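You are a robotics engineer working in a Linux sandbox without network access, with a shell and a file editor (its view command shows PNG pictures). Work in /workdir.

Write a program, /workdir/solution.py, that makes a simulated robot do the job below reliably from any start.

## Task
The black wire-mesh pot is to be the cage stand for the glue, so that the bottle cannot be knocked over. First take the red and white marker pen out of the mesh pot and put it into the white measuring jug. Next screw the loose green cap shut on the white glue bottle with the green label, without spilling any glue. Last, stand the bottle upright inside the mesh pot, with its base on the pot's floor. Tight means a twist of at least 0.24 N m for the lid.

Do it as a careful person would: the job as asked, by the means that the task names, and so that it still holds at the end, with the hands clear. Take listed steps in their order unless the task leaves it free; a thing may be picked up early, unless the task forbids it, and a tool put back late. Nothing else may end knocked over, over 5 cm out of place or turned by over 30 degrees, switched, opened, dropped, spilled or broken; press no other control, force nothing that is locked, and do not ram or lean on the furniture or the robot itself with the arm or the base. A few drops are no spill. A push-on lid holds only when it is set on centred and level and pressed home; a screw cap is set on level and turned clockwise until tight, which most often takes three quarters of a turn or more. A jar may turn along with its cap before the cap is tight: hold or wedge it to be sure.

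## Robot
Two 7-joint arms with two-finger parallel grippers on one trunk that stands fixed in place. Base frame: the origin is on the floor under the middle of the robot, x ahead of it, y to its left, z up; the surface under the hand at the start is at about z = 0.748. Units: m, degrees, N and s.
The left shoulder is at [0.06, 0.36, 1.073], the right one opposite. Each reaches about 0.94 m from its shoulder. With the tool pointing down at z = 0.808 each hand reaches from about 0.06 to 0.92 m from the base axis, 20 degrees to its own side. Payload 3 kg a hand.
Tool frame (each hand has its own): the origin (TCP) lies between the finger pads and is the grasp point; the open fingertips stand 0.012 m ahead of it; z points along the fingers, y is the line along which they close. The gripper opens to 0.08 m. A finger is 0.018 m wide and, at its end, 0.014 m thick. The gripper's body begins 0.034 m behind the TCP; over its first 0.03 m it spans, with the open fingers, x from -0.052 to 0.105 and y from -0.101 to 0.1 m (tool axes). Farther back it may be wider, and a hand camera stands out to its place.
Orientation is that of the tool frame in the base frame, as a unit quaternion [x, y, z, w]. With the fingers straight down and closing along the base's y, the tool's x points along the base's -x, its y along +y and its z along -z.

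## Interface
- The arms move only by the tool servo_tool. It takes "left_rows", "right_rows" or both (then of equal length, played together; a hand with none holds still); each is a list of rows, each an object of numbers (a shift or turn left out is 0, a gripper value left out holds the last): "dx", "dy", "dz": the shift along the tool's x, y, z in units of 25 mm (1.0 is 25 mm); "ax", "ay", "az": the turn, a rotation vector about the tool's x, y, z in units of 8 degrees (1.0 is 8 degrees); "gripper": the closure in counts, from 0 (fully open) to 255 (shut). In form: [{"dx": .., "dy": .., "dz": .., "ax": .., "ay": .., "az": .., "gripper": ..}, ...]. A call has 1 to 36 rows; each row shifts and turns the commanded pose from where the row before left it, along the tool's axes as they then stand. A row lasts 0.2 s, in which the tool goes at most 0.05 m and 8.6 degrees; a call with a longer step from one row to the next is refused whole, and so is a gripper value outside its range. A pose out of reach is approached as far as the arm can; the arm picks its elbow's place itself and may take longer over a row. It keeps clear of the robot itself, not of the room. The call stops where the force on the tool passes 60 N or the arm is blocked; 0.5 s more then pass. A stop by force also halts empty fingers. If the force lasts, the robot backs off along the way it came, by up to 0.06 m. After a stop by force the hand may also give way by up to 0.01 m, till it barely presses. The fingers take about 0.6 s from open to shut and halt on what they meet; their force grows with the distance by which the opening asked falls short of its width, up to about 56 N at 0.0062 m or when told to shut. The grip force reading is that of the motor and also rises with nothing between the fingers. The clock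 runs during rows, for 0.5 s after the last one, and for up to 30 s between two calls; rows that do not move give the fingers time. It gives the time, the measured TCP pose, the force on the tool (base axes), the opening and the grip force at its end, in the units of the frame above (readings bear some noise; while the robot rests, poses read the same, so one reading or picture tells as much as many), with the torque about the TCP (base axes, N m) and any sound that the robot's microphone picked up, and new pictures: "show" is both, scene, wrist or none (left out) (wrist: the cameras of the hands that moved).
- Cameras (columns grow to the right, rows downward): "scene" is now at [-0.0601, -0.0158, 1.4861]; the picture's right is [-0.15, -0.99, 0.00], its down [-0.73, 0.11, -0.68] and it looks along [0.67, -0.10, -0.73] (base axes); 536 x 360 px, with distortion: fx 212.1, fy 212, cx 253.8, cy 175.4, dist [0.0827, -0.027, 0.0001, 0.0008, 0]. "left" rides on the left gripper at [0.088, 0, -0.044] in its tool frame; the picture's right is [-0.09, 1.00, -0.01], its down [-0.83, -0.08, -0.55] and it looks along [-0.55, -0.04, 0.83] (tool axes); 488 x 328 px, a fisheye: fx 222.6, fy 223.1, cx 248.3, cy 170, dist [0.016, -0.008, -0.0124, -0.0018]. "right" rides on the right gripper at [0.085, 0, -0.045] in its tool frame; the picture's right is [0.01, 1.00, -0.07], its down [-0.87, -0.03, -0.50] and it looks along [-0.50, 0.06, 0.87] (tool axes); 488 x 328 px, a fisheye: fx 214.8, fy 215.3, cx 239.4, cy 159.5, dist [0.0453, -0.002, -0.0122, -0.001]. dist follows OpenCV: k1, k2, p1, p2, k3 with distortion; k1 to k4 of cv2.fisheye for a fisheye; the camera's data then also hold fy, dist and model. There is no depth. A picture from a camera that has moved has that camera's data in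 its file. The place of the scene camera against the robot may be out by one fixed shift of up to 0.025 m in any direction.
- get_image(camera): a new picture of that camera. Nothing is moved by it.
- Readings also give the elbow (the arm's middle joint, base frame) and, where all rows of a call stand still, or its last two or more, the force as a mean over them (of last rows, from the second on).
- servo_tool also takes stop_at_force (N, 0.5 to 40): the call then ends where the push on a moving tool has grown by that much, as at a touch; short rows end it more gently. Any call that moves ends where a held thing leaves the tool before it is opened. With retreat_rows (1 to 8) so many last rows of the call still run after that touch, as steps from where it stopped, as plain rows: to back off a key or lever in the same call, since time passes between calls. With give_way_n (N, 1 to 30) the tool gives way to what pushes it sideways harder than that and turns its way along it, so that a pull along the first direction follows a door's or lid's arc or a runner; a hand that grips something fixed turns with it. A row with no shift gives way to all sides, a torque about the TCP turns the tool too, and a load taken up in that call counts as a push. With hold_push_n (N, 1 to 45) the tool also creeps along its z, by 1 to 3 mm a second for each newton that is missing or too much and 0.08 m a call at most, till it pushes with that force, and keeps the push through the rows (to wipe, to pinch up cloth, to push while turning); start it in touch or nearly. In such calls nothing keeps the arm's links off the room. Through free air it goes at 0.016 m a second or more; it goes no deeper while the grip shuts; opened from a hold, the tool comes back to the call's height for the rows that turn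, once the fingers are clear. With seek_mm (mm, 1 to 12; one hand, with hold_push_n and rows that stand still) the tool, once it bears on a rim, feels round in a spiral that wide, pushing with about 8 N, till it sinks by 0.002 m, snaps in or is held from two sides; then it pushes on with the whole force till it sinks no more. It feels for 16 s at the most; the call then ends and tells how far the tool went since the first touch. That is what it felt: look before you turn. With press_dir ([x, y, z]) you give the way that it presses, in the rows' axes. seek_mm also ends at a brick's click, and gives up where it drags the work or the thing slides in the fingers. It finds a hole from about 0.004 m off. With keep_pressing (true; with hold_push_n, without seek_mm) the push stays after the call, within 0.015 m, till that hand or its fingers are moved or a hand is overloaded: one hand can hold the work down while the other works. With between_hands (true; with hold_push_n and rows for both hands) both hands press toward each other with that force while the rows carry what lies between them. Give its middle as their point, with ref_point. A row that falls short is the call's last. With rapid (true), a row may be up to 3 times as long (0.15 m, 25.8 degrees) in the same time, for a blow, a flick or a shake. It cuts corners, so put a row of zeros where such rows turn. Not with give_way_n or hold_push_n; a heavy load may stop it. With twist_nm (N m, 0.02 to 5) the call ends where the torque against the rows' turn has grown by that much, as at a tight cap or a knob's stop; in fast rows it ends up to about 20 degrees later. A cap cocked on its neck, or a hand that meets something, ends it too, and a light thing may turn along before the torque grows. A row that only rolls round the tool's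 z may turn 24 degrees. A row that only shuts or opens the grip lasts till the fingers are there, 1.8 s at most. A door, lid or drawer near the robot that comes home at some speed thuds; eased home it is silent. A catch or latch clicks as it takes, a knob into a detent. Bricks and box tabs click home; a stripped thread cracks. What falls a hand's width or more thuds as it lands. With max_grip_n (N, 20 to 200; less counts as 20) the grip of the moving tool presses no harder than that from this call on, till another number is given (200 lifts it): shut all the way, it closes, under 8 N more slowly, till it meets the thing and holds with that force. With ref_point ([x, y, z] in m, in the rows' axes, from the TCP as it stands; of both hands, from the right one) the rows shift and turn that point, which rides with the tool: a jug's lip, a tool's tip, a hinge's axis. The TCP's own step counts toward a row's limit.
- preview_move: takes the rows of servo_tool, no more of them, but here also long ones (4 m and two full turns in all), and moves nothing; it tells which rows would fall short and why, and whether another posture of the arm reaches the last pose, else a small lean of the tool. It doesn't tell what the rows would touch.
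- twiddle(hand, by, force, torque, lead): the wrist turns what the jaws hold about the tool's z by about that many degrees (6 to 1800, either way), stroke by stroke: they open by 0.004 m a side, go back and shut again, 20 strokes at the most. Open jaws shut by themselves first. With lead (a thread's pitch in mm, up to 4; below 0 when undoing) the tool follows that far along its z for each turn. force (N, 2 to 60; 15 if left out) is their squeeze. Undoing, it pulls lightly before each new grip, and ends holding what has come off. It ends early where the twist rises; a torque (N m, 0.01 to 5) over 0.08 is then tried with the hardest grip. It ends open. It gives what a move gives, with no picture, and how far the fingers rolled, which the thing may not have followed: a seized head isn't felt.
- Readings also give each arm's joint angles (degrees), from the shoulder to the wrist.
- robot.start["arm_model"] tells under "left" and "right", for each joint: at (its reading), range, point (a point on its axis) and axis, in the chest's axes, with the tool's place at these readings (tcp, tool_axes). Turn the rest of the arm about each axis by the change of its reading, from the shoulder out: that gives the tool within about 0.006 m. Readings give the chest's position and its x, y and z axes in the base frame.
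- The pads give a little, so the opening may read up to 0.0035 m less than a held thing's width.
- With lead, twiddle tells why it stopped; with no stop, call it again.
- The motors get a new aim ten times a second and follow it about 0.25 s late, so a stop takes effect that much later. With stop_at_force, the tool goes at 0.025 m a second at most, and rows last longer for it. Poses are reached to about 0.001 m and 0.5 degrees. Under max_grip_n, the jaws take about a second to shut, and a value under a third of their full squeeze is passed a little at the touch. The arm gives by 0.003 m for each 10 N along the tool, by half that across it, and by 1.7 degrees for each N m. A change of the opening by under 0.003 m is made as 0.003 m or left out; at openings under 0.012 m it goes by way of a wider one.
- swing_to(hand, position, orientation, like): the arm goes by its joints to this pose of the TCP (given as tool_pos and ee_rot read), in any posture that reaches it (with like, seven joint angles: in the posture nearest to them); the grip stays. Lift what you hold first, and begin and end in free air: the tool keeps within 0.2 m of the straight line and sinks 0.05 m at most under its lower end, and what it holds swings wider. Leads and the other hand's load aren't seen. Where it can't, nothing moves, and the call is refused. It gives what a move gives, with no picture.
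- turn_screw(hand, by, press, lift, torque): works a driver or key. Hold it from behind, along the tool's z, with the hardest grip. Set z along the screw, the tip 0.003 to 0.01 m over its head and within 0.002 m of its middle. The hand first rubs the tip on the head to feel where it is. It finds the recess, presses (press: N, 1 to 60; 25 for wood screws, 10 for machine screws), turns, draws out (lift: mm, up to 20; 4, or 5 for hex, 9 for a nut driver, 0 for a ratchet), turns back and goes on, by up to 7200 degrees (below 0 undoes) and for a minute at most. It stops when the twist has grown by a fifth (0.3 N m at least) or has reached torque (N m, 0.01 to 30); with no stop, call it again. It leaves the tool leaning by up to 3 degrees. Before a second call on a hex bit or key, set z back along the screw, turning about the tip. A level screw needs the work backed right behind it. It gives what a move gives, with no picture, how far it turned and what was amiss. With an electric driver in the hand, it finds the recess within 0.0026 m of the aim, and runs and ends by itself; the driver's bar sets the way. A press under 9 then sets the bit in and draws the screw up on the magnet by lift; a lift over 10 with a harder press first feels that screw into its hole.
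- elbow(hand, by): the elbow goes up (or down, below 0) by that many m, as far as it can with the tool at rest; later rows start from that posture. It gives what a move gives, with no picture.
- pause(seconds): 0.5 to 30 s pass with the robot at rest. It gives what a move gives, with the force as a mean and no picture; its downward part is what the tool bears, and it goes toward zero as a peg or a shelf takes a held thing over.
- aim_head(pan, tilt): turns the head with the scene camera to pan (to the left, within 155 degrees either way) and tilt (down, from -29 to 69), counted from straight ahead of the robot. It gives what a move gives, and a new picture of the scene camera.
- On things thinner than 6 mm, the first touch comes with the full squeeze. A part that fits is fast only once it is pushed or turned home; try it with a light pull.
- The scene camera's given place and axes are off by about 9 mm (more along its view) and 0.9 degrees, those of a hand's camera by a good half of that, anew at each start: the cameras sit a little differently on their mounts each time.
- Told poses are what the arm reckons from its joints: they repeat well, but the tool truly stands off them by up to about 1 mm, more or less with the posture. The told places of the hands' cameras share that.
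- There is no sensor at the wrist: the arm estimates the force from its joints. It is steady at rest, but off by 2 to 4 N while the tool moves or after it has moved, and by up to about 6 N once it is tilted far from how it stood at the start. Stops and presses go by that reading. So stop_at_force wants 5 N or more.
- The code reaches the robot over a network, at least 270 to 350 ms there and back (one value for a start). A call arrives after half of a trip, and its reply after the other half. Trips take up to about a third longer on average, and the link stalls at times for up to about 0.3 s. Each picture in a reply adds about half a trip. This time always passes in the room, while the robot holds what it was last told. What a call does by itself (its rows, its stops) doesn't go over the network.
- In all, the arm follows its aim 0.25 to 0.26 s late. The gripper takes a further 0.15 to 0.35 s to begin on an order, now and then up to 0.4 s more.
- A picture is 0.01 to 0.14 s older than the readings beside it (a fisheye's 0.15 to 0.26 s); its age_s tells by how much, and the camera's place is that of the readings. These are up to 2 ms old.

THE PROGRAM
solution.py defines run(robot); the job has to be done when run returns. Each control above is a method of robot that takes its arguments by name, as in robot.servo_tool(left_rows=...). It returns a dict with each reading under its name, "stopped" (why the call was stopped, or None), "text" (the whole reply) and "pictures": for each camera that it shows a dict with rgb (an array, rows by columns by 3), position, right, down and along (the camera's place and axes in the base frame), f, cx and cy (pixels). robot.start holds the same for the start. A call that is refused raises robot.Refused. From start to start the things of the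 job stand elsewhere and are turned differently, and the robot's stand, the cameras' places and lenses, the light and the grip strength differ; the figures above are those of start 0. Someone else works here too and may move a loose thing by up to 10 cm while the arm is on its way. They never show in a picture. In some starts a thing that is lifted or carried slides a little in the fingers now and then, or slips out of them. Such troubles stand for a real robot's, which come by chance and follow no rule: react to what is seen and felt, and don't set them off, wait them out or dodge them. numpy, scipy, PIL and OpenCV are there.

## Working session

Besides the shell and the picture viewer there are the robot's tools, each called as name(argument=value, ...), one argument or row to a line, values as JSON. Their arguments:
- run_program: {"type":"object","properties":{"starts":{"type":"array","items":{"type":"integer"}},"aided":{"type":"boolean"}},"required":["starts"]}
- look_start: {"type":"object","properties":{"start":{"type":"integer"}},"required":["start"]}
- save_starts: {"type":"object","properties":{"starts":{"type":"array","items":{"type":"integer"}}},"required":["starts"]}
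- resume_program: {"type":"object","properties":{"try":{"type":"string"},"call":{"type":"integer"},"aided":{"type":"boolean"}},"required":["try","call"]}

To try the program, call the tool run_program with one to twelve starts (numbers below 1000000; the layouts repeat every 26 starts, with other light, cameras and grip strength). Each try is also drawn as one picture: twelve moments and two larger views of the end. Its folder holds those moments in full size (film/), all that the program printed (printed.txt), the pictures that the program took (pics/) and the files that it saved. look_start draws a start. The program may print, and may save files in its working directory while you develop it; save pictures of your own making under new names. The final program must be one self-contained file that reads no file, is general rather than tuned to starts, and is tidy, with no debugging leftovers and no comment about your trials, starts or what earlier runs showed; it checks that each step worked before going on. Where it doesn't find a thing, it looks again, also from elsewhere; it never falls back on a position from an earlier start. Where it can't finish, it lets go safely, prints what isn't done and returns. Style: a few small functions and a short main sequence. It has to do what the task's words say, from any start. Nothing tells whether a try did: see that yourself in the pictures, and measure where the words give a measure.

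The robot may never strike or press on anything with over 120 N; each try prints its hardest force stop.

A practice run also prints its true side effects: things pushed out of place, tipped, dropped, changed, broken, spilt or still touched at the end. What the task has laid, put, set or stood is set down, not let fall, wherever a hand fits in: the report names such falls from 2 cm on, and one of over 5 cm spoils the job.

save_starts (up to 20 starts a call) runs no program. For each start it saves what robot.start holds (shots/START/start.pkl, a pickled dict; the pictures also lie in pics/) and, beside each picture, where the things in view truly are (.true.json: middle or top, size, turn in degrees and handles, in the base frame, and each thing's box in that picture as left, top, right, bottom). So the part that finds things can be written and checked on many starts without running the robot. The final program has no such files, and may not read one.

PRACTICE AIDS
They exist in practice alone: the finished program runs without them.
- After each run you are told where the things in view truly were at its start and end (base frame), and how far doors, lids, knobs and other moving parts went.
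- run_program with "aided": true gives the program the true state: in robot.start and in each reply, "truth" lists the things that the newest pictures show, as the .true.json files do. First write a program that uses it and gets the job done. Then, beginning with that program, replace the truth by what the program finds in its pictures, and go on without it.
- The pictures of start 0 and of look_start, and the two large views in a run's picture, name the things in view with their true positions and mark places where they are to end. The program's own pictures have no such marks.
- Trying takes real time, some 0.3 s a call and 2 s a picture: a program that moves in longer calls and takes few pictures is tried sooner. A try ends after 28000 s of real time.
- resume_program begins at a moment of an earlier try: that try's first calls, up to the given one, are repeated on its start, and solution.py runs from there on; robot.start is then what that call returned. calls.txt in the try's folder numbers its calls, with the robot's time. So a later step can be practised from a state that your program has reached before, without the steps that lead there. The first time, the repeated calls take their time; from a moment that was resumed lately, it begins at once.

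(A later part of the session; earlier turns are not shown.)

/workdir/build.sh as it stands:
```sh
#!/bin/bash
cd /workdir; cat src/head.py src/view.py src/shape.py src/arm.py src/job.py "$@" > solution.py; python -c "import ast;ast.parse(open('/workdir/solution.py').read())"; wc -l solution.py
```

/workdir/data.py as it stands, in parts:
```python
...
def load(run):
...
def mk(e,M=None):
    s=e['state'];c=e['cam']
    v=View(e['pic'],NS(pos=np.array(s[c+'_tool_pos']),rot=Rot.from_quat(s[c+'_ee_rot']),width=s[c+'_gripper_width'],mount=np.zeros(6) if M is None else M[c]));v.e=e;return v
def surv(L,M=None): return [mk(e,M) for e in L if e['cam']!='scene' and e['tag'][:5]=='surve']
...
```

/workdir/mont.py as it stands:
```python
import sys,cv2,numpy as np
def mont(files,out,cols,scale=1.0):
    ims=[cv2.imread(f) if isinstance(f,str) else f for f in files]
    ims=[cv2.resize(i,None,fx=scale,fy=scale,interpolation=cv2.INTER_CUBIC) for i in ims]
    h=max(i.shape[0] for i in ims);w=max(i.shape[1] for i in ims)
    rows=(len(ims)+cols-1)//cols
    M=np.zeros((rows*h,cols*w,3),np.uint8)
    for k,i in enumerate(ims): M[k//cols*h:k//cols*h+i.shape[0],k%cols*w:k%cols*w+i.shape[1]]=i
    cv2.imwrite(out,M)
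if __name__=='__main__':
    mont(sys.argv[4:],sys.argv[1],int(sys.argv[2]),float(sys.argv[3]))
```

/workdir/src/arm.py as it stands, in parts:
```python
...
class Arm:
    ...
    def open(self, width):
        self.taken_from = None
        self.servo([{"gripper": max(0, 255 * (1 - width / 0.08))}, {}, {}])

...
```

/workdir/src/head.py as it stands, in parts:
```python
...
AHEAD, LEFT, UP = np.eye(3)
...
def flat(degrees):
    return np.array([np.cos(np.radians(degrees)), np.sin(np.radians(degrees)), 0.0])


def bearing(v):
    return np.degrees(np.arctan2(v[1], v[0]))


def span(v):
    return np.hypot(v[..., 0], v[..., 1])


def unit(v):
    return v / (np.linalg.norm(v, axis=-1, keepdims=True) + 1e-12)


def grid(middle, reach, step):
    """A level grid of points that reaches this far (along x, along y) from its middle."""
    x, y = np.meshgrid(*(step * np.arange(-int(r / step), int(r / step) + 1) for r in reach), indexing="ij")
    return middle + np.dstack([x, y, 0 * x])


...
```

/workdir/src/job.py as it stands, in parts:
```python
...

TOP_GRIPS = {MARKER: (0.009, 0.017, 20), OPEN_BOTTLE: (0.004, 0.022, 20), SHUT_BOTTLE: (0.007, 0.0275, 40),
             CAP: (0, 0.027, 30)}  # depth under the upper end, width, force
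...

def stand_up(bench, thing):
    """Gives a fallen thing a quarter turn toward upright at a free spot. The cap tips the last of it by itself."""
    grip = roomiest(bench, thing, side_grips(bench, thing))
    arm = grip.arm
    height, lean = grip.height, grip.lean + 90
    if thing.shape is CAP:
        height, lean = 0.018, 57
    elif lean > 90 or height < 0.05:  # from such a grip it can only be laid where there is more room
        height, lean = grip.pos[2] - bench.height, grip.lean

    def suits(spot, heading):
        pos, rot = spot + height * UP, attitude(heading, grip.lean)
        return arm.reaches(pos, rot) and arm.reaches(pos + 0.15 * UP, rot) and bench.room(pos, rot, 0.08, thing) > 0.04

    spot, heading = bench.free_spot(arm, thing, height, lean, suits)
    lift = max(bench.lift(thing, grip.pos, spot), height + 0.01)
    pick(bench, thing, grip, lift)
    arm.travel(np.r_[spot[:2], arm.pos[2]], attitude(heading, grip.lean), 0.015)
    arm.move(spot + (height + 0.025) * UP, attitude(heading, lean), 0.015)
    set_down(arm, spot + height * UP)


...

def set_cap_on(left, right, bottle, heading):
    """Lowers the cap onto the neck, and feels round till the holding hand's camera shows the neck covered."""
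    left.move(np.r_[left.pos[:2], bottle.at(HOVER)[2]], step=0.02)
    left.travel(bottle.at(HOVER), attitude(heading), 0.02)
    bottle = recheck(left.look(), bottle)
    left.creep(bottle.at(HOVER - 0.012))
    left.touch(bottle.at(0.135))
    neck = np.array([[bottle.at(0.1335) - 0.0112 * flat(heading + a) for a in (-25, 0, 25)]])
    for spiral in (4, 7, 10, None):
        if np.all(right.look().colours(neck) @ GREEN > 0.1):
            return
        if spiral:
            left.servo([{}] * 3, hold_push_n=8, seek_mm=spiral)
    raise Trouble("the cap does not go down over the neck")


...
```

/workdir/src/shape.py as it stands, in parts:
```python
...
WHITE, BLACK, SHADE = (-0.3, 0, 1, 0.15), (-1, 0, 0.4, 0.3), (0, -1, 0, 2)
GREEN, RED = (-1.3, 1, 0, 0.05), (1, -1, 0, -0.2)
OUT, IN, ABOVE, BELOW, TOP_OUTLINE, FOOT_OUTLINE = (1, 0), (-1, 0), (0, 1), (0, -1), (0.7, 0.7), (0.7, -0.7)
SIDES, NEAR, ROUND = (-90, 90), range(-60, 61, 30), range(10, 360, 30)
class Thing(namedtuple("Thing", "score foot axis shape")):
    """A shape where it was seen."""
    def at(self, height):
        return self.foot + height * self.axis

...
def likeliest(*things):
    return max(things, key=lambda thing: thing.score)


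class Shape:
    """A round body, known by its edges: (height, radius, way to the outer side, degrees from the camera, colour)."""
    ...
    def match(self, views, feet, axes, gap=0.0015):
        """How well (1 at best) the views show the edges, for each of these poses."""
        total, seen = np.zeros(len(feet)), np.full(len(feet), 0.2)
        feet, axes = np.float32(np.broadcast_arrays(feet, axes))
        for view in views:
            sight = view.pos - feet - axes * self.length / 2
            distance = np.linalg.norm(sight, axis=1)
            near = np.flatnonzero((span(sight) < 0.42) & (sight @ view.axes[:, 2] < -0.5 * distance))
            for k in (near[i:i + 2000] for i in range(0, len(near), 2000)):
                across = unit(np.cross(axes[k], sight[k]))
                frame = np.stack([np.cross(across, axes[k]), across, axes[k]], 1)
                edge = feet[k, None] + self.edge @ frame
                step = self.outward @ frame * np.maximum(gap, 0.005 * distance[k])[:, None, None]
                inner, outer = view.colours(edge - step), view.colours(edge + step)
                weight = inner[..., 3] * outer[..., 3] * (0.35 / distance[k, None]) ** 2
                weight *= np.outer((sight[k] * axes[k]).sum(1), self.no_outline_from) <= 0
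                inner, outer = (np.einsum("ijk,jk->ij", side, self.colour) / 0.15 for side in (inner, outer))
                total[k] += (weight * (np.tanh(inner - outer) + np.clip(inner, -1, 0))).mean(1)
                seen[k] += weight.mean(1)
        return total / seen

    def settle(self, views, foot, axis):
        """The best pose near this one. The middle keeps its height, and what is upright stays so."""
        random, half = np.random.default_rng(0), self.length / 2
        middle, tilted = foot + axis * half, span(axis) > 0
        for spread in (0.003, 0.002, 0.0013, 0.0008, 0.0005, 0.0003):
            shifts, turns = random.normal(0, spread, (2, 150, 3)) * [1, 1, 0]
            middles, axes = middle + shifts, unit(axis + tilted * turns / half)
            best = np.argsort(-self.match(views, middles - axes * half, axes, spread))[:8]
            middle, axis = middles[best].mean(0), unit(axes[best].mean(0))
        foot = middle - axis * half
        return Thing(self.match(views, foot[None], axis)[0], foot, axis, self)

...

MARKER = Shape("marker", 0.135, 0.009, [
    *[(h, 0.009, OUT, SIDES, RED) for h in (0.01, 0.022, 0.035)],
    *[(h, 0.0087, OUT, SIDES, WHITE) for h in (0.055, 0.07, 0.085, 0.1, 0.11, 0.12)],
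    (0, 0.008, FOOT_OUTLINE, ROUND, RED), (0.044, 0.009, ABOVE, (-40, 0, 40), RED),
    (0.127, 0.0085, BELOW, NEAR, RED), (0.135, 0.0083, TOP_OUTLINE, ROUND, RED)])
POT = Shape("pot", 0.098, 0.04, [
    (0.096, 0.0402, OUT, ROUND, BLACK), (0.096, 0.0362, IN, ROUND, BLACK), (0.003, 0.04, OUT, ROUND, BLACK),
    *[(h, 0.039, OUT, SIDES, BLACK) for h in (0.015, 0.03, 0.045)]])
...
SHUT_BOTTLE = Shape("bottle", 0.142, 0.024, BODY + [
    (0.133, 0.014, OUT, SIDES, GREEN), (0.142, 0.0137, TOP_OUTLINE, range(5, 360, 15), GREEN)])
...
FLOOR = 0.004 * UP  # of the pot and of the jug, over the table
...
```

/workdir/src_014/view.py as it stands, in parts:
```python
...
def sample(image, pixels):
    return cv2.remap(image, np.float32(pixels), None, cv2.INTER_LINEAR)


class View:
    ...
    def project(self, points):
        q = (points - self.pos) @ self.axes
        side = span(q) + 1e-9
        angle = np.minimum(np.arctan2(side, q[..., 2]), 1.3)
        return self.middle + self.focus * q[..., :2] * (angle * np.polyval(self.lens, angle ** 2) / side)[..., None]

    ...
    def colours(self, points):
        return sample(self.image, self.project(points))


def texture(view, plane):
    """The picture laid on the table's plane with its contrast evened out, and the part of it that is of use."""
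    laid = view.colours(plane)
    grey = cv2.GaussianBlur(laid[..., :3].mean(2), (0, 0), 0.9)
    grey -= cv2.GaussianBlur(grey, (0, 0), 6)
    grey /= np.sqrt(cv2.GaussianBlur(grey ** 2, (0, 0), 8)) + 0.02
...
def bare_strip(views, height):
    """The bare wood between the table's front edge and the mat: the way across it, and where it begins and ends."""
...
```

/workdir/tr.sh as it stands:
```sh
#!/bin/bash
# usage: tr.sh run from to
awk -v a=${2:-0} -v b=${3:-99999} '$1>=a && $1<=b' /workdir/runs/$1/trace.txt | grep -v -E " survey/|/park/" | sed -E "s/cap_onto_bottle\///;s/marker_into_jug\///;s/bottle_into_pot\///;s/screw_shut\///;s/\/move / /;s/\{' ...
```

View /workdir/v/a.png

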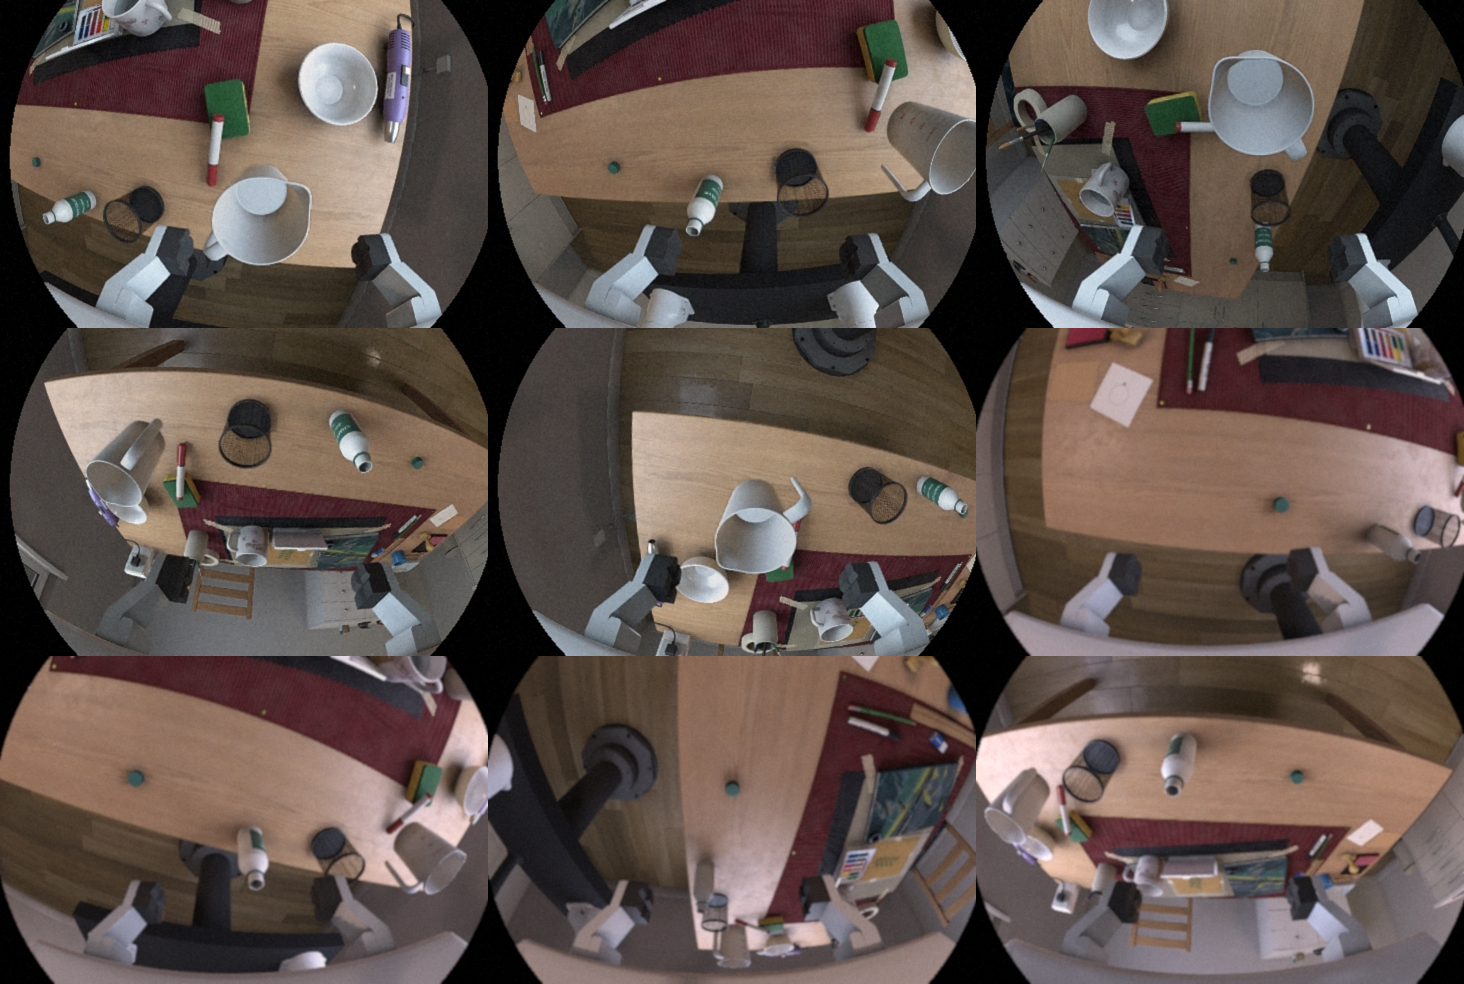

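```bash
cd /workdir && cp -r src src_018 && python - <<'E'
import re
s=open('src/shape.py').read()
a=s.index("    def settle(");b=s.index("MARKER = Shape(")
s=s[:a]+'''    def settle(self, views, foot, axis, turnable):
        """The best pose near this one that has its lower end at the same height."""
        random, half = np.random.default_rng(0), self.length / 2
        middle = foot + axis * half
        for spread in (0.003, 0.002, 0.0013, 0.0008, 0.0005, 0.0003):
            shifts, turns = random.normal(0, spread, (2, 150, 3))
            axes = unit(axis + turnable * turns / half)
            shifts[:, 2] = (abs(axes[:, 2]) - abs(axis[2])) * half
            best = np.argsort(-self.match(views, middle + shifts - axes * half, axes, spread))[:8]
            middle, axis = middle + shifts[best].mean(0), unit(axes[best].mean(0))
        foot = middle - axis * half
        return Thing(self.match(views, foot[None], axis)[0], foot, axis, self)

    def find(self, views, feet, axes=UP):
        """The best pose, from searches that begin at the most promising of these. A single axis is kept as it is."""
        turnable = axes.ndim > 1
        feet, axes = (a.reshape(-1, 3) for a in np.broadcast_arrays(feet, axes))
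        scores, found = self.match(views, feet, axes, 0.003), []
        for _ in range(5):
            k = np.argmax(scores)
            found.append(self.settle(views, feet[k], axes[k], turnable))
            scores[span(feet - feet[k]) < 0.01] = -2
        return likeliest(*found)

    def find_lying(self, views, table, slope=0):
        axes = unit(compass(12 if self.length > 0.1 else 40) + slope * UP)
        middles = table + (self.radius + abs(axes[0, 2]) * self.length / 2) * UP
        return self.find(views, middles[..., None, :] - axes * self.length / 2, axes)


'''+s[b:]
open('src/shape.py','w').write(s)
s=open('src/head.py').read()
s=s.replace('''def bearing(v):''','''def compass(step):
    return np.array([flat(degrees) for degrees in range(0, 360, step)])


def bearing(v):''')
open('src/head.py','w').write(s)
E
cat > t16.py <<'E'
from data import *
import time
from multiprocessing import Pool
def d(t): return f"{t.score:.2f} {t.at(t.shape.length/2).round(3)} el{np.degrees(np.arcsin(t.axis[2])):.0f}@{bearing(t.axis):.0f}"
def f(a):
    run,sv=a
    L=load('runs/'+run);M=L[0]['cal'];E=[e for e in L if e['sv']==sv];V=surv(E,M);z=M['z']
    strip=bare_strip(surv([e for e in L if e['sv']==0],M),z);table=grid(np.array([strip[1]+0.19,-0.1,z]),(0.25,0.7),0.005)
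    o=[f"{run} {sv} true {V[-1].e['T']['marker pen']}"]
    for slope in (0,0.35,-0.35,1,-1):
        t0=time.time();t=MARKER.find_lying(V,table,slope);o.append(f"   {slope} {d(t)} {time.time()-t0:.0f}s")
    return '\n'.join(o)
if __name__=='__main__':
    cv2.setNumThreads(1)
    for r in Pool(2).imap(f,[('018_start3',1),('018_start7',1),('017_start26',1),('018_start9',1)]): print(r)
E
python t16.py
```

```text
018_start3 1 true {'name': 'marker pen', 'centre': [0.717, -0.346, 0.774], 'size': [0.135, 0.02, 0.018], 'yaw': 169.0, 'tilt': 139, 'foot_top_z': [0.737, 0.81]}
   0 0.31 [0.937 0.348 0.752] el-0@-177 22s
   0.35 0.56 [ 0.718 -0.346  0.774] el21@-11 21s
   -0.35 0.23 [0.911 0.483 0.769] el-16@-106 21s
   1 0.19 [ 0.978 -0.095  0.798] el45@-111 21s
   -1 0.19 [0.916 0.481 0.799] el-46@-121 22s
018_start7 1 true {'name': 'marker pen', 'centre': [0.824, -0.29, 0.767], 'size': [0.135, 0.02, 0.018], 'yaw': 133.0, 'tilt': 162, 'foot_top_z': [0.755, 0.78]}
   0 0.87 [ 0.825 -0.29   0.768] el-1@-46 21s
   0.35 0.32 [ 0.988 -0.059  0.791] el21@95 20s
   -0.35 0.46 [ 0.82  -0.296  0.783] el-13@-38 20s
   1 0.41 [ 1.03  -0.117  0.815] el45@67 19s
   -1 0.32 [ 0.992 -0.532  0.818] el-49@-157 20s
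017_start26 1 true {'name': 'marker pen', 'centre': [0.264, -0.5, 0.006], 'size': [0.135, 0.02, 0.018], 'yaw': -126.0, 'tilt': 162, 'foot_top_z': [-0.007, 0.018]}
   0 0.31 [ 0.91  -0.336  0.761] el2@139 22s
   0.35 0.30 [ 0.982 -0.05   0.782] el21@-96 22s
   -0.35 0.31 [ 0.884 -0.348  0.785] el-25@108 23s
   1 0.39 [0.961 0.383 0.803] el43@-8 23s
   -1 0.29 [ 0.977 -0.042  0.801] el-41@73 23s
018_start9 1 true {'name': 'marker pen', 'centre': [0.736, -0.338, 0.759], 'size': [0.135, 0.02, 0.018], 'yaw': 166.0, 'tilt': 54, 'foot_top_z': [0.745, 0.772]}
   0 0.70 [ 0.736 -0.339  0.759] el0@-15 22s
   0.35 0.19 [ 0.983 -0.346  0.78 ] el19@-157 22s
   -0.35 0.27 [ 0.738 -0.334  0.771] el-11@-22 23s
   1 0.25 [ 1.008 -0.394  0.803] el42@-95 22s
   -1 0.17 [0.933 0.332 0.803] el-42@179 22s
```

```bash
cd /workdir && ./tr.sh 018_start11 50 200 | cut -c1-220 | head -50; cat > t17.py <<'E'
from t16 import *
L=load('runs/018_start11');M=L[0]['cal'];z=M['z']
ims=[]
for sv in (1,2,3):
    E=[e for e in L if e['sv']==sv];V=surv(E,M)
    pot=POT.find(V,grid(foot(V[-1].e,'pot',z),(0.01,0.01),0.005));ways=compass(6)
    t=MARKER.find(V, pot.foot + 2 * FLOOR - 0.028 * ways, unit(UP + 0.55 * ways));print(sv,d(t),V[-1].e['T']['marker pen'])
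    for e in E:
        if 'pick' in e['tag']:
            v=mk(e,M);s=MARKER.find([v],grid(t.foot,(0.04,0.04),0.005),t.axis);print('   ',e['n'],d(s),(s.foot-t.foot).round(4))
            im=e['pic']['rgb'][...,::-1].copy()
            for q,c in((t,(0,255,0)),(s,(255,255,0))):
                for p in v.project(np.array([q.at(h) for h in(0,0.044,0.135)])): cv2.circle(im,tuple(int(x) for x in p),2,c,-1)
            ims.append(im)
mont(ims,'v/a.png',3)
E
python t17.py
```

```text
51 130.4 make_safe/let_go/open r  [0.8002,-0.1576,1.043] w 0.031 0.0 F [1.5,0.3,1.9] Mz 0.09 -0.05 q [9,42,11,61,-9,73,-161]  
52 132.5 make_safe/let_go r  [0.7966,-0.1575,1.0904] w 0.031 0.0 F [1.0,-1.7,0.9] Mz 0.14 -0.06 q [9,42,11,55,-9,80,-162]  
53 133.9 make_safe/park r  [0.7967,-0.1574,1.0771] w 0.031 0.1 F [0.7,-0.5,0.7] Mz 0.14 -0.01 q [9,42,11,58,-9,77,-162]  
90 SURVEY 0.7569 False ['jug 0.68 (0.734,-0.374) e0','pot 0.51 (0.809,-0.171) e1','bottle 0.66 (0.654,-0.028) e1','marker 0.45 (0.827,-0.167) e3 tilt24@-15','cap 0.90 (0.703,0.229) e1']
90 GRIP ('right',52,36,0.126,-7)
91 228.7 put_into/fetch/pick/open r  [0.5502,-0.4298,1.0767] w 0.0515 0.1 F [1.2,0.4,1.3] Mz -0.16 -0.02 q [-3,-9,-5,128,-1,61,-158]  
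92 232.2 put_into/fetch/pick/travel r  [0.8516,-0.1746,0.9979] w 0.0515 0.0 F [0.7,0.1,1.1] Mz 0.0 -0.01 q [1,49,14,62,11,58,-199]  
93 233.7 put_into/fetch/pick/travel r  [0.8503,-0.1745,0.9973] w 0.0515 0.0 F [0.5,-0.5,1.3] Mz 0.0 -0.09 q [1,49,14,62,11,57,-199]  
94 RECHECK marker 0.31 (0.826,-0.164) e2 tilt20@-16
95 235.9 put_into/fetch/pick r  [0.8454,-0.1681,0.9289] w 0.0515 0.1 F [0.7,-0.1,0.6] Mz -0.01 0.06 q [1,52,15,67,11,50,-200]  
97 237.9 make_safe/let_go/open l  [0.5498,0.4297,1.0764] w 0.08 0.1 F [-1.2,1.2,-0.3] Mz -0.01 0.07 q [-3,-9,-5,128,-1,61,-157]  
98 239.9 make_safe/let_go l  [0.5498,0.4292,1.1244] w 0.08 0.0 F [0.7,0.1,1.4] Mz -0.05 0.12 q [-6,-11,-2,123,0,68,-158]  
99 241.6 make_safe/park l  [0.5499,0.4293,1.0773] w 0.08 0.1 F [-0.1,0.9,0.8] Mz -0.04 0.08 q [-6,-9,-2,128,0,61,-158]  
103 247.3 make_safe/let_go/open r  [0.8454,-0.1684,0.929] w 0.0765 0.0 F [1.4,-0.2,0.5] Mz 0.03 0.01 q [0,52,15,67,11,50,-201]  
104 249.3 make_safe/let_go r  [0.8374,-0.1867,0.9724] w 0.0765 0.0 F [-0.8,0.5,0.7] Mz 0.01 -0.21 q [0,46,14,70,13,53,-202]  
105 251.1 make_safe/park r  [0.8383,-0.1871,1.0773] w 0.0765 0.1 F [0.9,0.1,0.9] Mz -0.06 0.03 q [0,43,15,60,11,65,-198]  
144 SURVEY 0.7569 False ['jug 0.70 (0.735,-0.374) e1','pot 0.53 (0.811,-0.170) e1','bottle 0.71 (0.655,-0.027) e1','marker 0.56 (0.826,-0.165) e1 tilt23@-13','cap 0.90 (0.703,0.229) e2']
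144 GRIP ('right',62,36,0.126,-8)
145 329.4 put_into/fetch/pick/open r  [0.5496,-0.4299,1.0769] w 0.0515 0.1 F [-0.3,0.1,0.8] Mz 0.05 -0.06 q [-5,-9,-3,128,-1,61,-157]  
146 332.8 put_into/fetch/pick/travel r  [0.8475,-0.1687,0.9974] w 0.0515 0.0 F [0.4,-0.3,1.2] Mz -0.03 -0.09 q [2,47,13,64,12,56,-200]  
147 334.2 put_into/fetch/pick/travel r  [0.8474,-0.171,0.9976] w 0.0515 0.1 F [0.4,-0.3,0.8] Mz -0.03 -0.06 q [2,47,13,65,11,55,-200]  
148 RECHECK marker 0.41 (0.825,-0.161) e4 tilt21@-8
149 336.4 put_into/fetch/pick r  [0.8457,-0.163,0.9284] w 0.0515 0.0 F [0.2,-0.4,0.4] Mz 0.0 -0.15 q [2,51,14,68,11,48,-201]  
151 338.4 make_safe/let_go/open l  [0.5503,0.4295,1.0764] w 0.08 0.1 F [0.1,0.4,-0.1] Mz 0.0 -0.14 q [-5,-9,-3,128,0,61,-158]  
152 340.4 make_safe/let_go l  [0.5499,0.4297,1.1247] w 0.08 0.0 F [-1.7,0.7,-0.3] Mz 0.0 -0.14 q [-5,-11,-3,123,0,68,-158]  
153 342.0 make_safe/park l  [0.5502,0.4295,1.0766] w 0.08 0.2 F [-1.4,1.1,0.7] Mz 0.05 -0.16 q [-5,-9,-3,128,0,61,-158]  
157 347.7 make_safe/let_go/open r  [0.8456,-0.163,0.9283] w 0.0765 0.0 F [0.0,-0.7,0.3] Mz 0.07 -0.16 q [2,51,14,68,11,48,-201]  
158 349.7 make_safe/let_go r  [0.8369,-0.1797,0.9721] w 0.0765 0.1 F [-0.8,-0.3,1.4] Mz 0.04 -0.17 q [0,45,14,72,11,50,-201]  
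159 351.6 make_safe/park r  [0.8367,-0.1807,1.0779] w 0.0765 0.1 F [-0.4,-1.1,0.0] Mz -0.01 -0.19 q [0,42,15,63,10,62,-197]  
197 SURVEY 0.7569 False ['jug 0.71 (0.735,-0.374) e1','pot 0.48 (0.810,-0.169) e2','bottle 0.72 (0.655,-0.028) e1','marker 0.58 (0.827,-0.166) e2 tilt23@-14','cap 0.90 (0.703,0.229) e1']
197 GRIP ('right',56,36,0.126,-7)
198 427.5 put_into/fetch/pick/open r  [0.55,-0.4302,1.0767] w 0.0515 0.1 F [0.5,0.8,-0.1] Mz -0.04 -0.11 q [-3,-9,-5,128,-1,61,-158]  
199 430.9 put_into/fetch/pick/travel r  [0.85,-0.1719,0.9968] w 0.0515 0.0 F [0.9,-0.4,1.5] Mz 0.08 -0.05 q [1,48,15,63,10,56,-199]  
200 RECHECK marker 0.37 (0.826,-0.161) e4 tilt20@-8
1 0.47 [ 0.825 -0.167  0.827] el68@-19 {'name': 'marker pen', 'centre': [0.825, -0.165, 0.826], 'size': [0.135, 0.02, 0.018], 'yaw': 169.0, 'tilt': 87, 'foot_top_z': [0.759, 0.893]}
    94 0.11 [ 0.826 -0.162  0.827] el68@-19 [0.0006 0.0048 0.    ]
    96 0.31 [ 0.808 -0.197  0.827] el68@-19 [-0.0173 -0.0298  0.    ]
2 0.52 [ 0.826 -0.166  0.827] el68@-15 {'name': 'marker pen', 'centre': [0.825, -0.165, 0.826], 'size': [0.135, 0.02, 0.018], 'yaw': 169.0, 'tilt': 87, 'foot_top_z': [0.759, 0.893]}
    148 0.35 [ 0.825 -0.163  0.827] el68@-15 [-0.001   0.0025  0.    ]
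    150 0.32 [ 0.812 -0.202  0.827] el68@-15 [-0.0141 -0.0363  0.    ]
3 0.62 [ 0.827 -0.166  0.827] el67@-15 {'name': 'marker pen', 'centre': [0.825, -0.165, 0.826], 'size': [0.135, 0.02, 0.018], 'yaw': 169.0, 'tilt': 87, 'foot_top_z': [0.759, 0.893]}
    200 0.20 [ 0.825 -0.163  0.827] el67@-15 [-0.0019  0.0024  0.    ]
    202 0.29 [ 0.812 -0.198  0.827] el67@-15 [-0.0146 -0.0324  0.    ]
```

View /workdir/v/a.png

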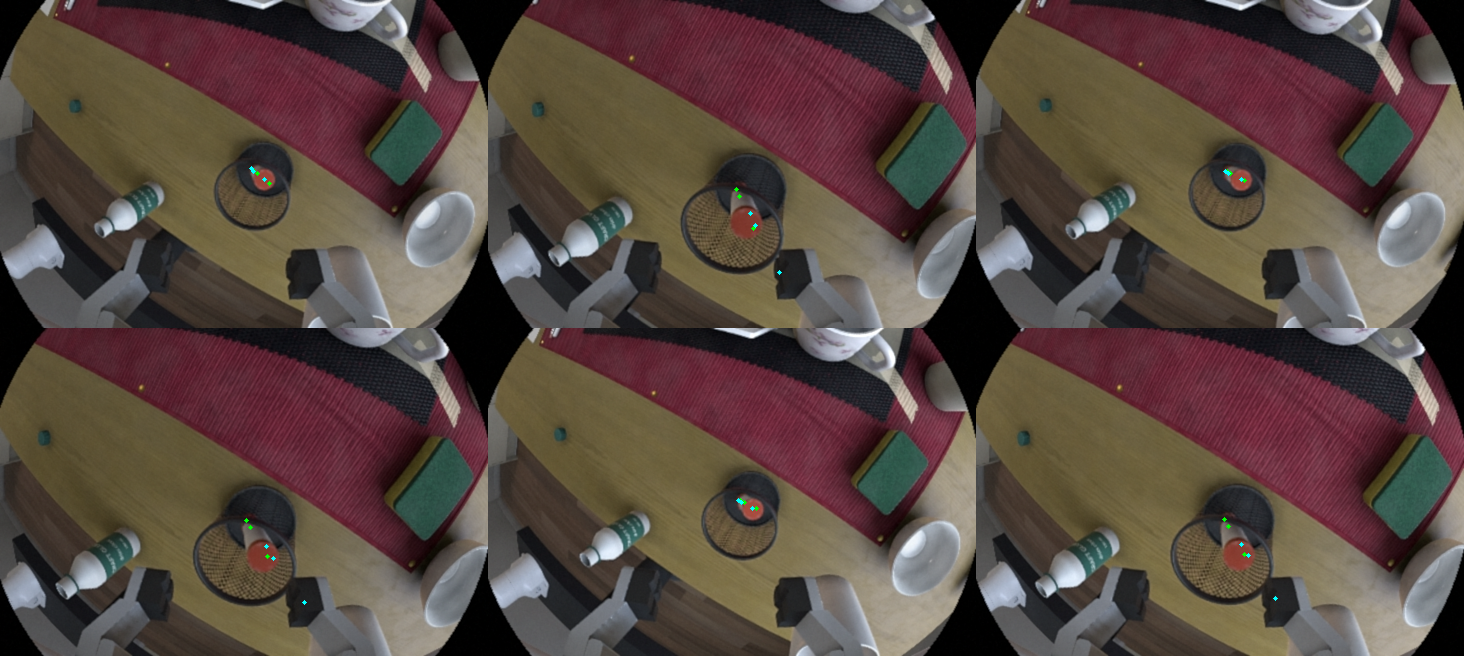

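```bash
cd /workdir && cat > mkrc.py <<'E'
# collects every close view that was used for a recheck, with the true pose of the thing
from data import *
import re
out=[]
for run in sorted(glob.glob('runs/01[6-9]*')+glob.glob('runs/02*')):
    L=load(run);M=L[0]['cal'];z=M['z']
    if not L[0]['truth']: continue
    SV=[(int(l.split()[0]),l) for l in open(run+'/trace.txt') if ' SURVEY ' in l]
    for e in L:
        t=e['tag']
        if e['cam']=='scene' or t[:5] in('surve','start'): continue
        if 'set_cap_on' in t and e['cam']=='right': continue
        st=e['state'];p=np.array(st[e['cam']+'_tool_pos'])
        if t.endswith('put_into/look'): n,sh=('jug','JUG') if t[0]=='m' else('pot','POT')
        elif t[0]=='m': n,sh='pen','MARKER'
        elif t[0]=='b': n,sh='bottle','SHUT_BOTTLE'
        elif 'screw_shut/fetch' in t or 'stand_up' in t: n,sh='cap','CAP'
        else: n,sh='bottle','OPEN_BOTTLE'
        if sh=='OPEN_BOTTLE' and span(foot(e,'cap',z)-foot(e,n,z))<0.005 and e['T']['lid']['centre'][2]<z+0.15: sh='SHUT_BOTTLE'
        f=foot(e,n,z);ax=UP
        if n=='pen':
            l=[l for k,l in SV if k<=e['n']][-1];m=re.search(r"'marker [^']*tilt(\d+)@(-?\d+)",l)
            if m: ax=flat(int(m[2]))*np.sin(np.radians(int(m[1])))+UP*np.cos(np.radians(int(m[1])))
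            c=np.array(e['T']['marker pen']['centre']);f=c-ax*0.0675
            f[2]=z+(0.002 if not m else 0.0085)
        out.append((run[5:],sh,f,ax,M,{k:e[k] for k in('pic','state','cam','n','tag')}))
pickle.dump(out,open('rc.pkl','wb'));print(len(out))
E
cat > trc.py <<'E'
from data import *
import data as D
from multiprocessing import Pool
R=pickle.load(open('rc.pkl','rb'))
def f(i):
    run,sh,ft,ax,M,e=R[i];v=mk(e,M);S=getattr(D,sh);t=Thing(1,ft+[0.001,-0.001,0],ax,S)
    s=S.find([v],grid(t.foot,(0.04,0.04),0.005),ax)
    g=grid(t.foot,(0.07,0.07),0.005);g=g[span(g-t.foot)>0.022]
    w=S.find([v],g,ax)
    return sh,run,e['n'],s.score,span(s.foot-ft)*1000,w.score if span(w.foot-ft)>0.01 else 0
if __name__=='__main__':
    cv2.setNumThreads(1);O=Pool(2).map(f,range(len(R)))
    for sh in sorted({o[0] for o in O}):
        A=np.array([o[3:] for o in O if o[0]==sh]);print(sh,len(A),'score',np.percentile(A[:,0],[0,5,50]).round(2),'err',np.percentile(A[:,1],[50,90,100]).round(1),'margin',np.percentile(A[:,0]-A[:,2],[0,5,50]).round(2))
    for o in O:
        if o[3]<0.35 or o[4]>3 or o[3]-o[5]<0.1: print('  ',*o[:3],np.round(o[3:],2))
E
python mkrc.py && time python trc.py
```

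```text
377
CAP 48 score [0.74 0.77 0.86] err [1.2 1.8 2.4] margin [0.37 0.6  0.79]
JUG 44 score [0.36 0.59 0.66] err [1.4 3.3 4.1] margin [0.23 0.27 0.44]
MARKER 84 score [-0.04  0.25  0.75] err [ 1.6  3.6 61.8] margin [-0.21  0.    0.61]
OPEN_BOTTLE 111 score [0.42 0.48 0.77] err [1.2 2.2 3.6] margin [0.21 0.39 0.57]
POT 40 score [0.3  0.32 0.4 ] err [1.6 2.8 7.2] margin [0.09 0.13 0.23]
SHUT_BOTTLE 50 score [0.57 0.73 0.81] err [1.2 1.7 2.5] margin [0.37 0.48 0.63]
   MARKER 016_start10 95 [0.41 3.04 0.23]
   POT 016_start10 425 [0.33 0.41 0.04]
   JUG 016_start13 47 [0.61 3.36 0.22]
   JUG 016_start13 51 [0.36 3.3  0.09]
   POT 016_start13 283 [0.3  1.31 0.21]
   POT 017_start15 393 [0.43 3.25 0.19]
   POT 017_start15 396 [0.35 1.03 0.17]
   POT 017_start19 275 [0.33 2.84 0.13]
   POT 017_start22 280 [0.41 7.23 0.27]
   JUG 017_start25 46 [0.65 4.01 0.32]
   JUG 017_start25 49 [0.67 3.21 0.23]
   OPEN_BOTTLE 017_start25 122 [0.61 3.58 0.22]
   POT 017_start25 221 [0.32 2.41 0.15]
   POT 017_start5 277 [0.38 3.03 0.16]
   POT 017_start8 278 [0.34 1.99 0.1 ]
   POT 017_start8 281 [0.33 2.01 0.04]
   MARKER 018_start1 155 [0.74 3.5  0.2 ]
   MARKER 018_start1 211 [ 0.26 22.46  0.26]
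   MARKER 018_start1 325 [ 0.12 38.91  0.12]
   MARKER 018_start1 327 [ 0.03 61.82  0.21]
   MARKER 018_start11 94 [-0.04 10.21  0.17]
   MARKER 018_start11 96 [ 0.29 35.31  0.29]
   MARKER 018_start11 148 [0.25 1.03 0.15]
   MARKER 018_start11 150 [ 0.38 39.13  0.38]
   MARKER 018_start11 200 [0.17 1.84 0.16]
   MARKER 018_start11 202 [ 0.3  37.25  0.3 ]
   JUG 018_start11 213 [0.64 3.24 0.21]
   OPEN_BOTTLE 018_start14 179 [0.44 3.01 0.19]
   MARKER 018_start16 41 [0.68 3.46 0.03]
   POT 018_start16 416 [ 0.32  0.76 -0.04]
   JUG 018_start25 47 [0.62 4.07 0.33]
   JUG 018_start25 50 [0.7  3.34 0.22]
   OPEN_BOTTLE 018_start25 118 [0.63 3.29 0.16]
   POT 018_start25 220 [0.34 1.27 0.15]
   MARKER 018_start6 39 [ 0.65  3.35 -0.02]
   MARKER 018_start6 41 [ 0.9   4.53 -0.44]
   MARKER 018_start7 40 [0.86 3.64 0.22]
real	0m16.515s
user	0m30.297s
sys	0m1.838s
```

```bash
cd /workdir && cat > vrc.py <<'E'
from trc import *
ims=[]
for a in sys.argv[1:]:
    r,n=a.split(':')
    run,sh,ft,ax,M,e=[x for x in R if x[0]==r and x[5]['n']==int(n)][0];v=mk(e,M);S=getattr(D,sh)
    s=S.find([v],grid(ft,(0.04,0.04),0.005),ax)
    im=e['pic']['rgb'][...,::-1].copy();im[v.image[...,3]==0]//=2
    for f,c in((ft,(0,255,0)),(s.foot,(0,0,255))):
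        across=unit(np.cross(ax,v.pos-f));P=f+S.edge@np.array([np.cross(across,ax),across,ax])
        for p in v.project(P): cv2.circle(im,tuple(int(round(x)) for x in p),0,c,-1)
    ims.append(im)
mont(ims,'v/a.png',3)
E
python vrc.py 016_start13:283 017_start22:280 017_start8:278 017_start8:281 016_start13:51 018_start1:327
```

```text
(no output)
```

View /workdir/v/a.png

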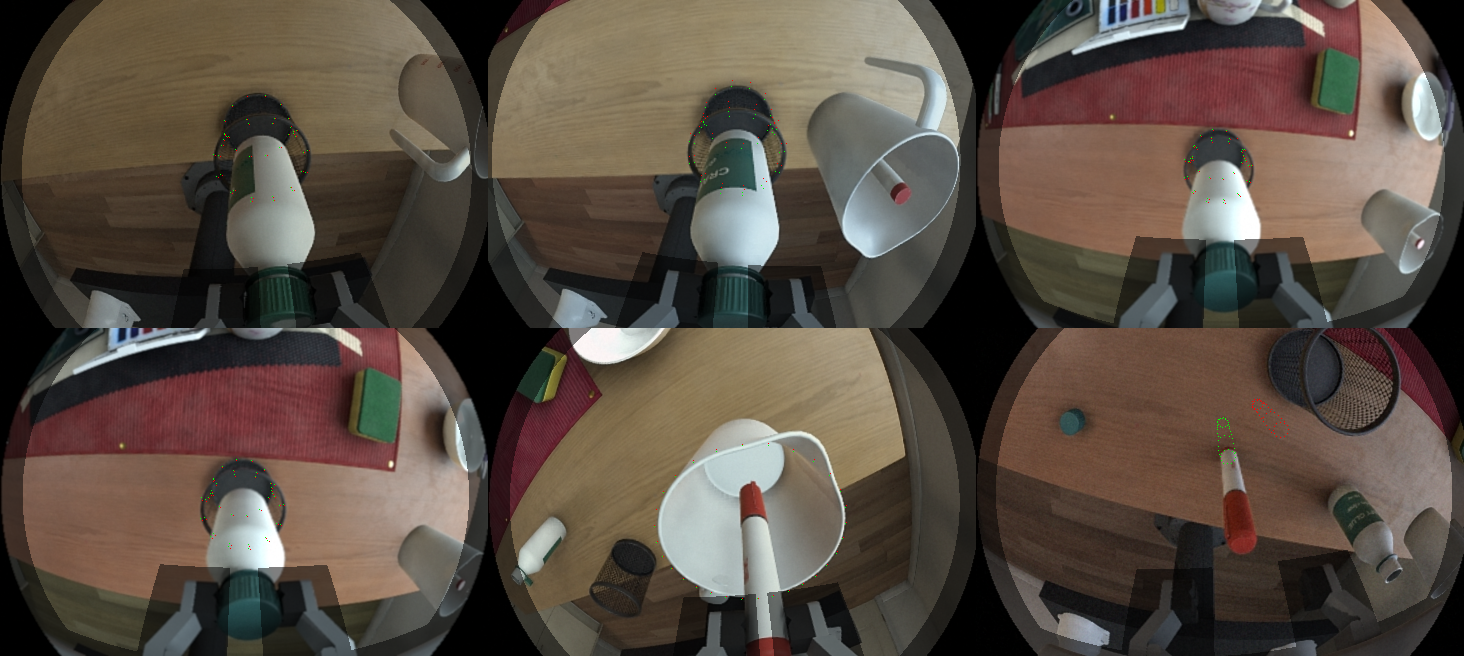

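```bash
cd /workdir && python - <<'E'
s=open('src/view.py').read()
s=s.replace('''        return sample(self.image, self.project(points))
''','''        return sample(self.image, self.project(points))

    def past_load(self, shape):
        """This view with the thing that hangs in the hand blanked out."""
        rims = [self.arm.pos - depth * UP + (shape.radius + 0.002) * compass(20) for depth in (0.02, shape.length)]
        cv2.fillConvexPoly(self.image, cv2.convexHull(np.int32(self.project(np.vstack(rims)))), 0)
        return self
''')
open('src/view.py','w').write(s)
s=open('trc.py').read()
s=s.replace("t=Thing(","v=v.past_load({'JUG':MARKER,'POT':SHUT_BOTTLE}[sh]) if sh in('JUG','POT') else v;t=Thing(")
s=s.replace("R=pickle.load(open('rc.pkl','rb'))","R=[r for r in pickle.load(open('rc.pkl','rb')) if not(r[0]=='018_start1' and r[5]['n'] in(211,325,327))]")
open('trc.py','w').write(s)
E
python trc.py | grep -E "JUG|POT"; python - <<'E'
s=open('/workdir/src/shape.py').read()
s=s.replace('''                step = self.outward @ frame * np.maximum(gap, 0.005 * distance[k])[:, None, None]
''','''                distance = np.linalg.norm(edge - np.float32(view.pos), axis=2)
                step = self.outward @ frame * np.maximum(gap, 0.005 * distance)[..., None]
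''').replace("(0.35 / distance[k, None]) ** 2","(0.35 / distance) ** 2").replace('''            distance = np.linalg.norm(sight, axis=1)
            near = np.flatnonzero((span(sight) < 0.42) & (sight @ view.axes[:, 2] < -0.5 * distance))''','''            near = np.flatnonzero((span(sight) < 0.42) & (unit(sight) @ view.axes[:, 2] < -0.5))''')
open('/workdir/src/shape.py','w').write(s)
E
python trc.py
```

```text
JUG 44 score [0.37 0.61 0.69] err [1.3 3.3 4.1] margin [0.23 0.3  0.49]
POT 40 score [0.46 0.5  0.56] err [1.7 2.7 5.6] margin [0.12 0.13 0.25]
   JUG 016_start13 47 [0.63 3.37 0.19]
   JUG 016_start13 51 [0.37 3.3  0.07]
   POT 017_start15 393 [0.53 3.23 0.27]
   POT 017_start15 396 [0.51 5.64 0.3 ]
   JUG 017_start25 46 [0.68 4.08 0.32]
   JUG 017_start25 49 [0.67 3.48 0.16]
   JUG 018_start11 213 [0.64 3.24 0.2 ]
   JUG 018_start16 48 [0.69 3.76 0.14]
   POT 018_start16 419 [0.58 4.27 0.16]
   JUG 018_start25 50 [0.73 3.28 0.19]
CAP 48 score [0.74 0.77 0.86] err [1.2 1.8 2.4] margin [0.37 0.6  0.79]
JUG 44 score [0.3  0.56 0.71] err [1.7 3.2 3.7] margin [0.24 0.3  0.49]
MARKER 81 score [0.1  0.35 0.78] err [ 1.6  2.9 47.5] margin [-0.01  0.14  0.67]
OPEN_BOTTLE 111 score [0.39 0.52 0.81] err [1.3 2.6 5.7] margin [0.24 0.38 0.62]
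POT 40 score [0.42 0.46 0.53] err [1.5 2.7 5.9] margin [0.08 0.11 0.22]
SHUT_BOTTLE 50 score [0.66 0.81 0.87] err [1.1 1.7 2.6] margin [0.33 0.49 0.66]
   JUG 016_start13 47 [0.62 3.65 0.19]
   JUG 016_start13 51 [0.3  3.64 0.06]
   OPEN_BOTTLE 016_start17 240 [0.66 3.2  0.21]
   POT 016_start23 279 [0.46 0.75 0.38]
   OPEN_BOTTLE 017_start15 298 [0.39 4.69 0.15]
   POT 017_start15 396 [0.48 5.93 0.32]
   JUG 017_start24 108 [0.31 1.34 0.05]
   JUG 017_start25 46 [0.69 3.24 0.33]
   JUG 017_start25 49 [0.65 3.7  0.19]
   OPEN_BOTTLE 017_start25 122 [0.69 4.01 0.26]
   JUG 017_start4 53 [0.75 3.14 0.15]
   OPEN_BOTTLE 017_start4 312 [0.54 4.07 0.13]
   MARKER 018_start11 94 [0.1  2.1  0.11]
   MARKER 018_start11 96 [ 0.26 47.5   0.26]
   MARKER 018_start11 150 [ 0.35 39.11  0.27]
   MARKER 018_start11 200 [0.29 1.45 0.14]
   MARKER 018_start11 202 [ 0.23 35.96  0.23]
   JUG 018_start11 213 [0.64 3.01 0.21]
   OPEN_BOTTLE 018_start11 345 [0.51 5.68 0.1 ]
   OPEN_BOTTLE 018_start11 413 [0.56 4.69 0.16]
   OPEN_BOTTLE 018_start14 179 [0.53 4.08 0.25]
   OPEN_BOTTLE 018_start14 255 [0.51 3.99 0.18]
   MARKER 018_start16 41 [0.74 3.65 0.08]
   JUG 018_start25 50 [0.7  3.67 0.18]
   OPEN_BOTTLE 018_start25 118 [0.71 4.47 0.21]
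   MARKER 018_start6 39 [ 0.67  3.62 -0.15]
   MARKER 018_start6 41 [ 0.92  4.83 -0.42]
   OPEN_BOTTLE 018_start6 183 [0.52 5.12 0.22]
   MARKER 018_start7 40 [0.9  3.8  0.23]
```

```bash
cd /workdir && python - <<'E'
s=open('/workdir/src/shape.py').read()
s=s.replace('''                distance = np.linalg.norm(edge - np.float32(view.pos), axis=2)
                step = self.outward @ frame * np.maximum(gap, 0.005 * distance)[..., None]
''','''                step = self.outward @ frame * np.maximum(gap, 0.005 * distance[k])[:, None, None]
''').replace("(0.35 / distance) ** 2","(0.35 / distance[k, None]) ** 2").replace('''            near = np.flatnonzero((span(sight) < 0.42) & (unit(sight) @ view.axes[:, 2] < -0.5))''','''            distance = np.linalg.norm(sight, axis=1)
            near = np.flatnonzero((span(sight) < 0.42) & (sight @ view.axes[:, 2] < -0.5 * distance))''')
open('/workdir/src/shape.py','w').write(s)
E
cat > t18.py <<'E'
from trc import *
for name,ed in dict(tip=[(0.135,0.0085,TOP_OUTLINE,range(5,360,15),RED)],
  tip2=[(0.135,0.0085,TOP_OUTLINE,range(5,360,15),RED),(0.13,0.0087,OUT,SIDES,RED),(0.085,0.0087,OUT,SIDES,WHITE)],
  tip3=[(0.135,0.0085,TOP_OUTLINE,range(5,360,15),RED),(0.13,0.0087,OUT,SIDES,RED),(0.127,0.0085,FOOT_OUTLINE,NEAR,RED),(0.085,0.0087,OUT,SIDES,WHITE)]).items():
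    D.MARKER=Shape('marker',0.135,0.009,ed)
    O=[f(i) for i,r in enumerate(R) if r[1]=='MARKER' and r[3][2]>0.5]
    A=np.array([o[3:] for o in O]);print(name,len(A),'score',np.percentile(A[:,0],[0,5,50]).round(2),'err',np.percentile(A[:,1],[50,90,100]).round(1),'margin',np.percentile(A[:,0]-A[:,2],[0,5,50]).round(2),'false',np.percentile(A[:,2],[50,90,100]).round(2))
    for o in O:
        if o[3]<0.35 or o[4]>4 or o[3]-o[5]<0.1: print('  ',*o[:3],np.round(o[3:],2))
E
python t18.py
```

```text
tip 72 score [0.79 0.8  0.86] err [2.  3.6 5.3] margin [0.09 0.13 0.41] false [0.44 0.66 0.81]
   MARKER 016_start13 40 [0.85 4.35 0.09]
   MARKER 017_start0 101 [0.85 4.22 0.34]
   MARKER 017_start19 40 [0.85 2.2  0.76]
   MARKER 018_start6 39 [0.84 4.21 0.24]
   MARKER 018_start6 41 [0.9  5.32 0.09]
   MARKER 018_start7 38 [0.86 4.29 0.68]
   MARKER 018_start7 40 [0.92 4.98 0.77]
tip2 72 score [0.77 0.81 0.87] err [1.7 3.8 5.4] margin [0.21 0.31 0.59] false [0.3  0.49 0.63]
   MARKER 016_start13 40 [0.87 4.55 0.01]
   MARKER 017_start0 101 [0.89 4.06 0.44]
   MARKER 018_start6 39 [0.86 4.18 0.15]
   MARKER 018_start6 41 [0.91 5.04 0.31]
   MARKER 018_start7 38 [0.87 4.77 0.45]
   MARKER 018_start7 40 [0.92 5.36 0.43]
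tip3 72 score [0.8  0.82 0.88] err [1.7 3.3 5.3] margin [0.35 0.39 0.63] false [0.26 0.41 0.54]
   MARKER 018_start6 39 [ 0.87  4.22 -0.18]
   MARKER 018_start6 41 [0.92 5.   0.26]
   MARKER 018_start7 38 [0.89 4.57 0.38]
   MARKER 018_start7 40 [0.93 5.34 0.5 ]
```

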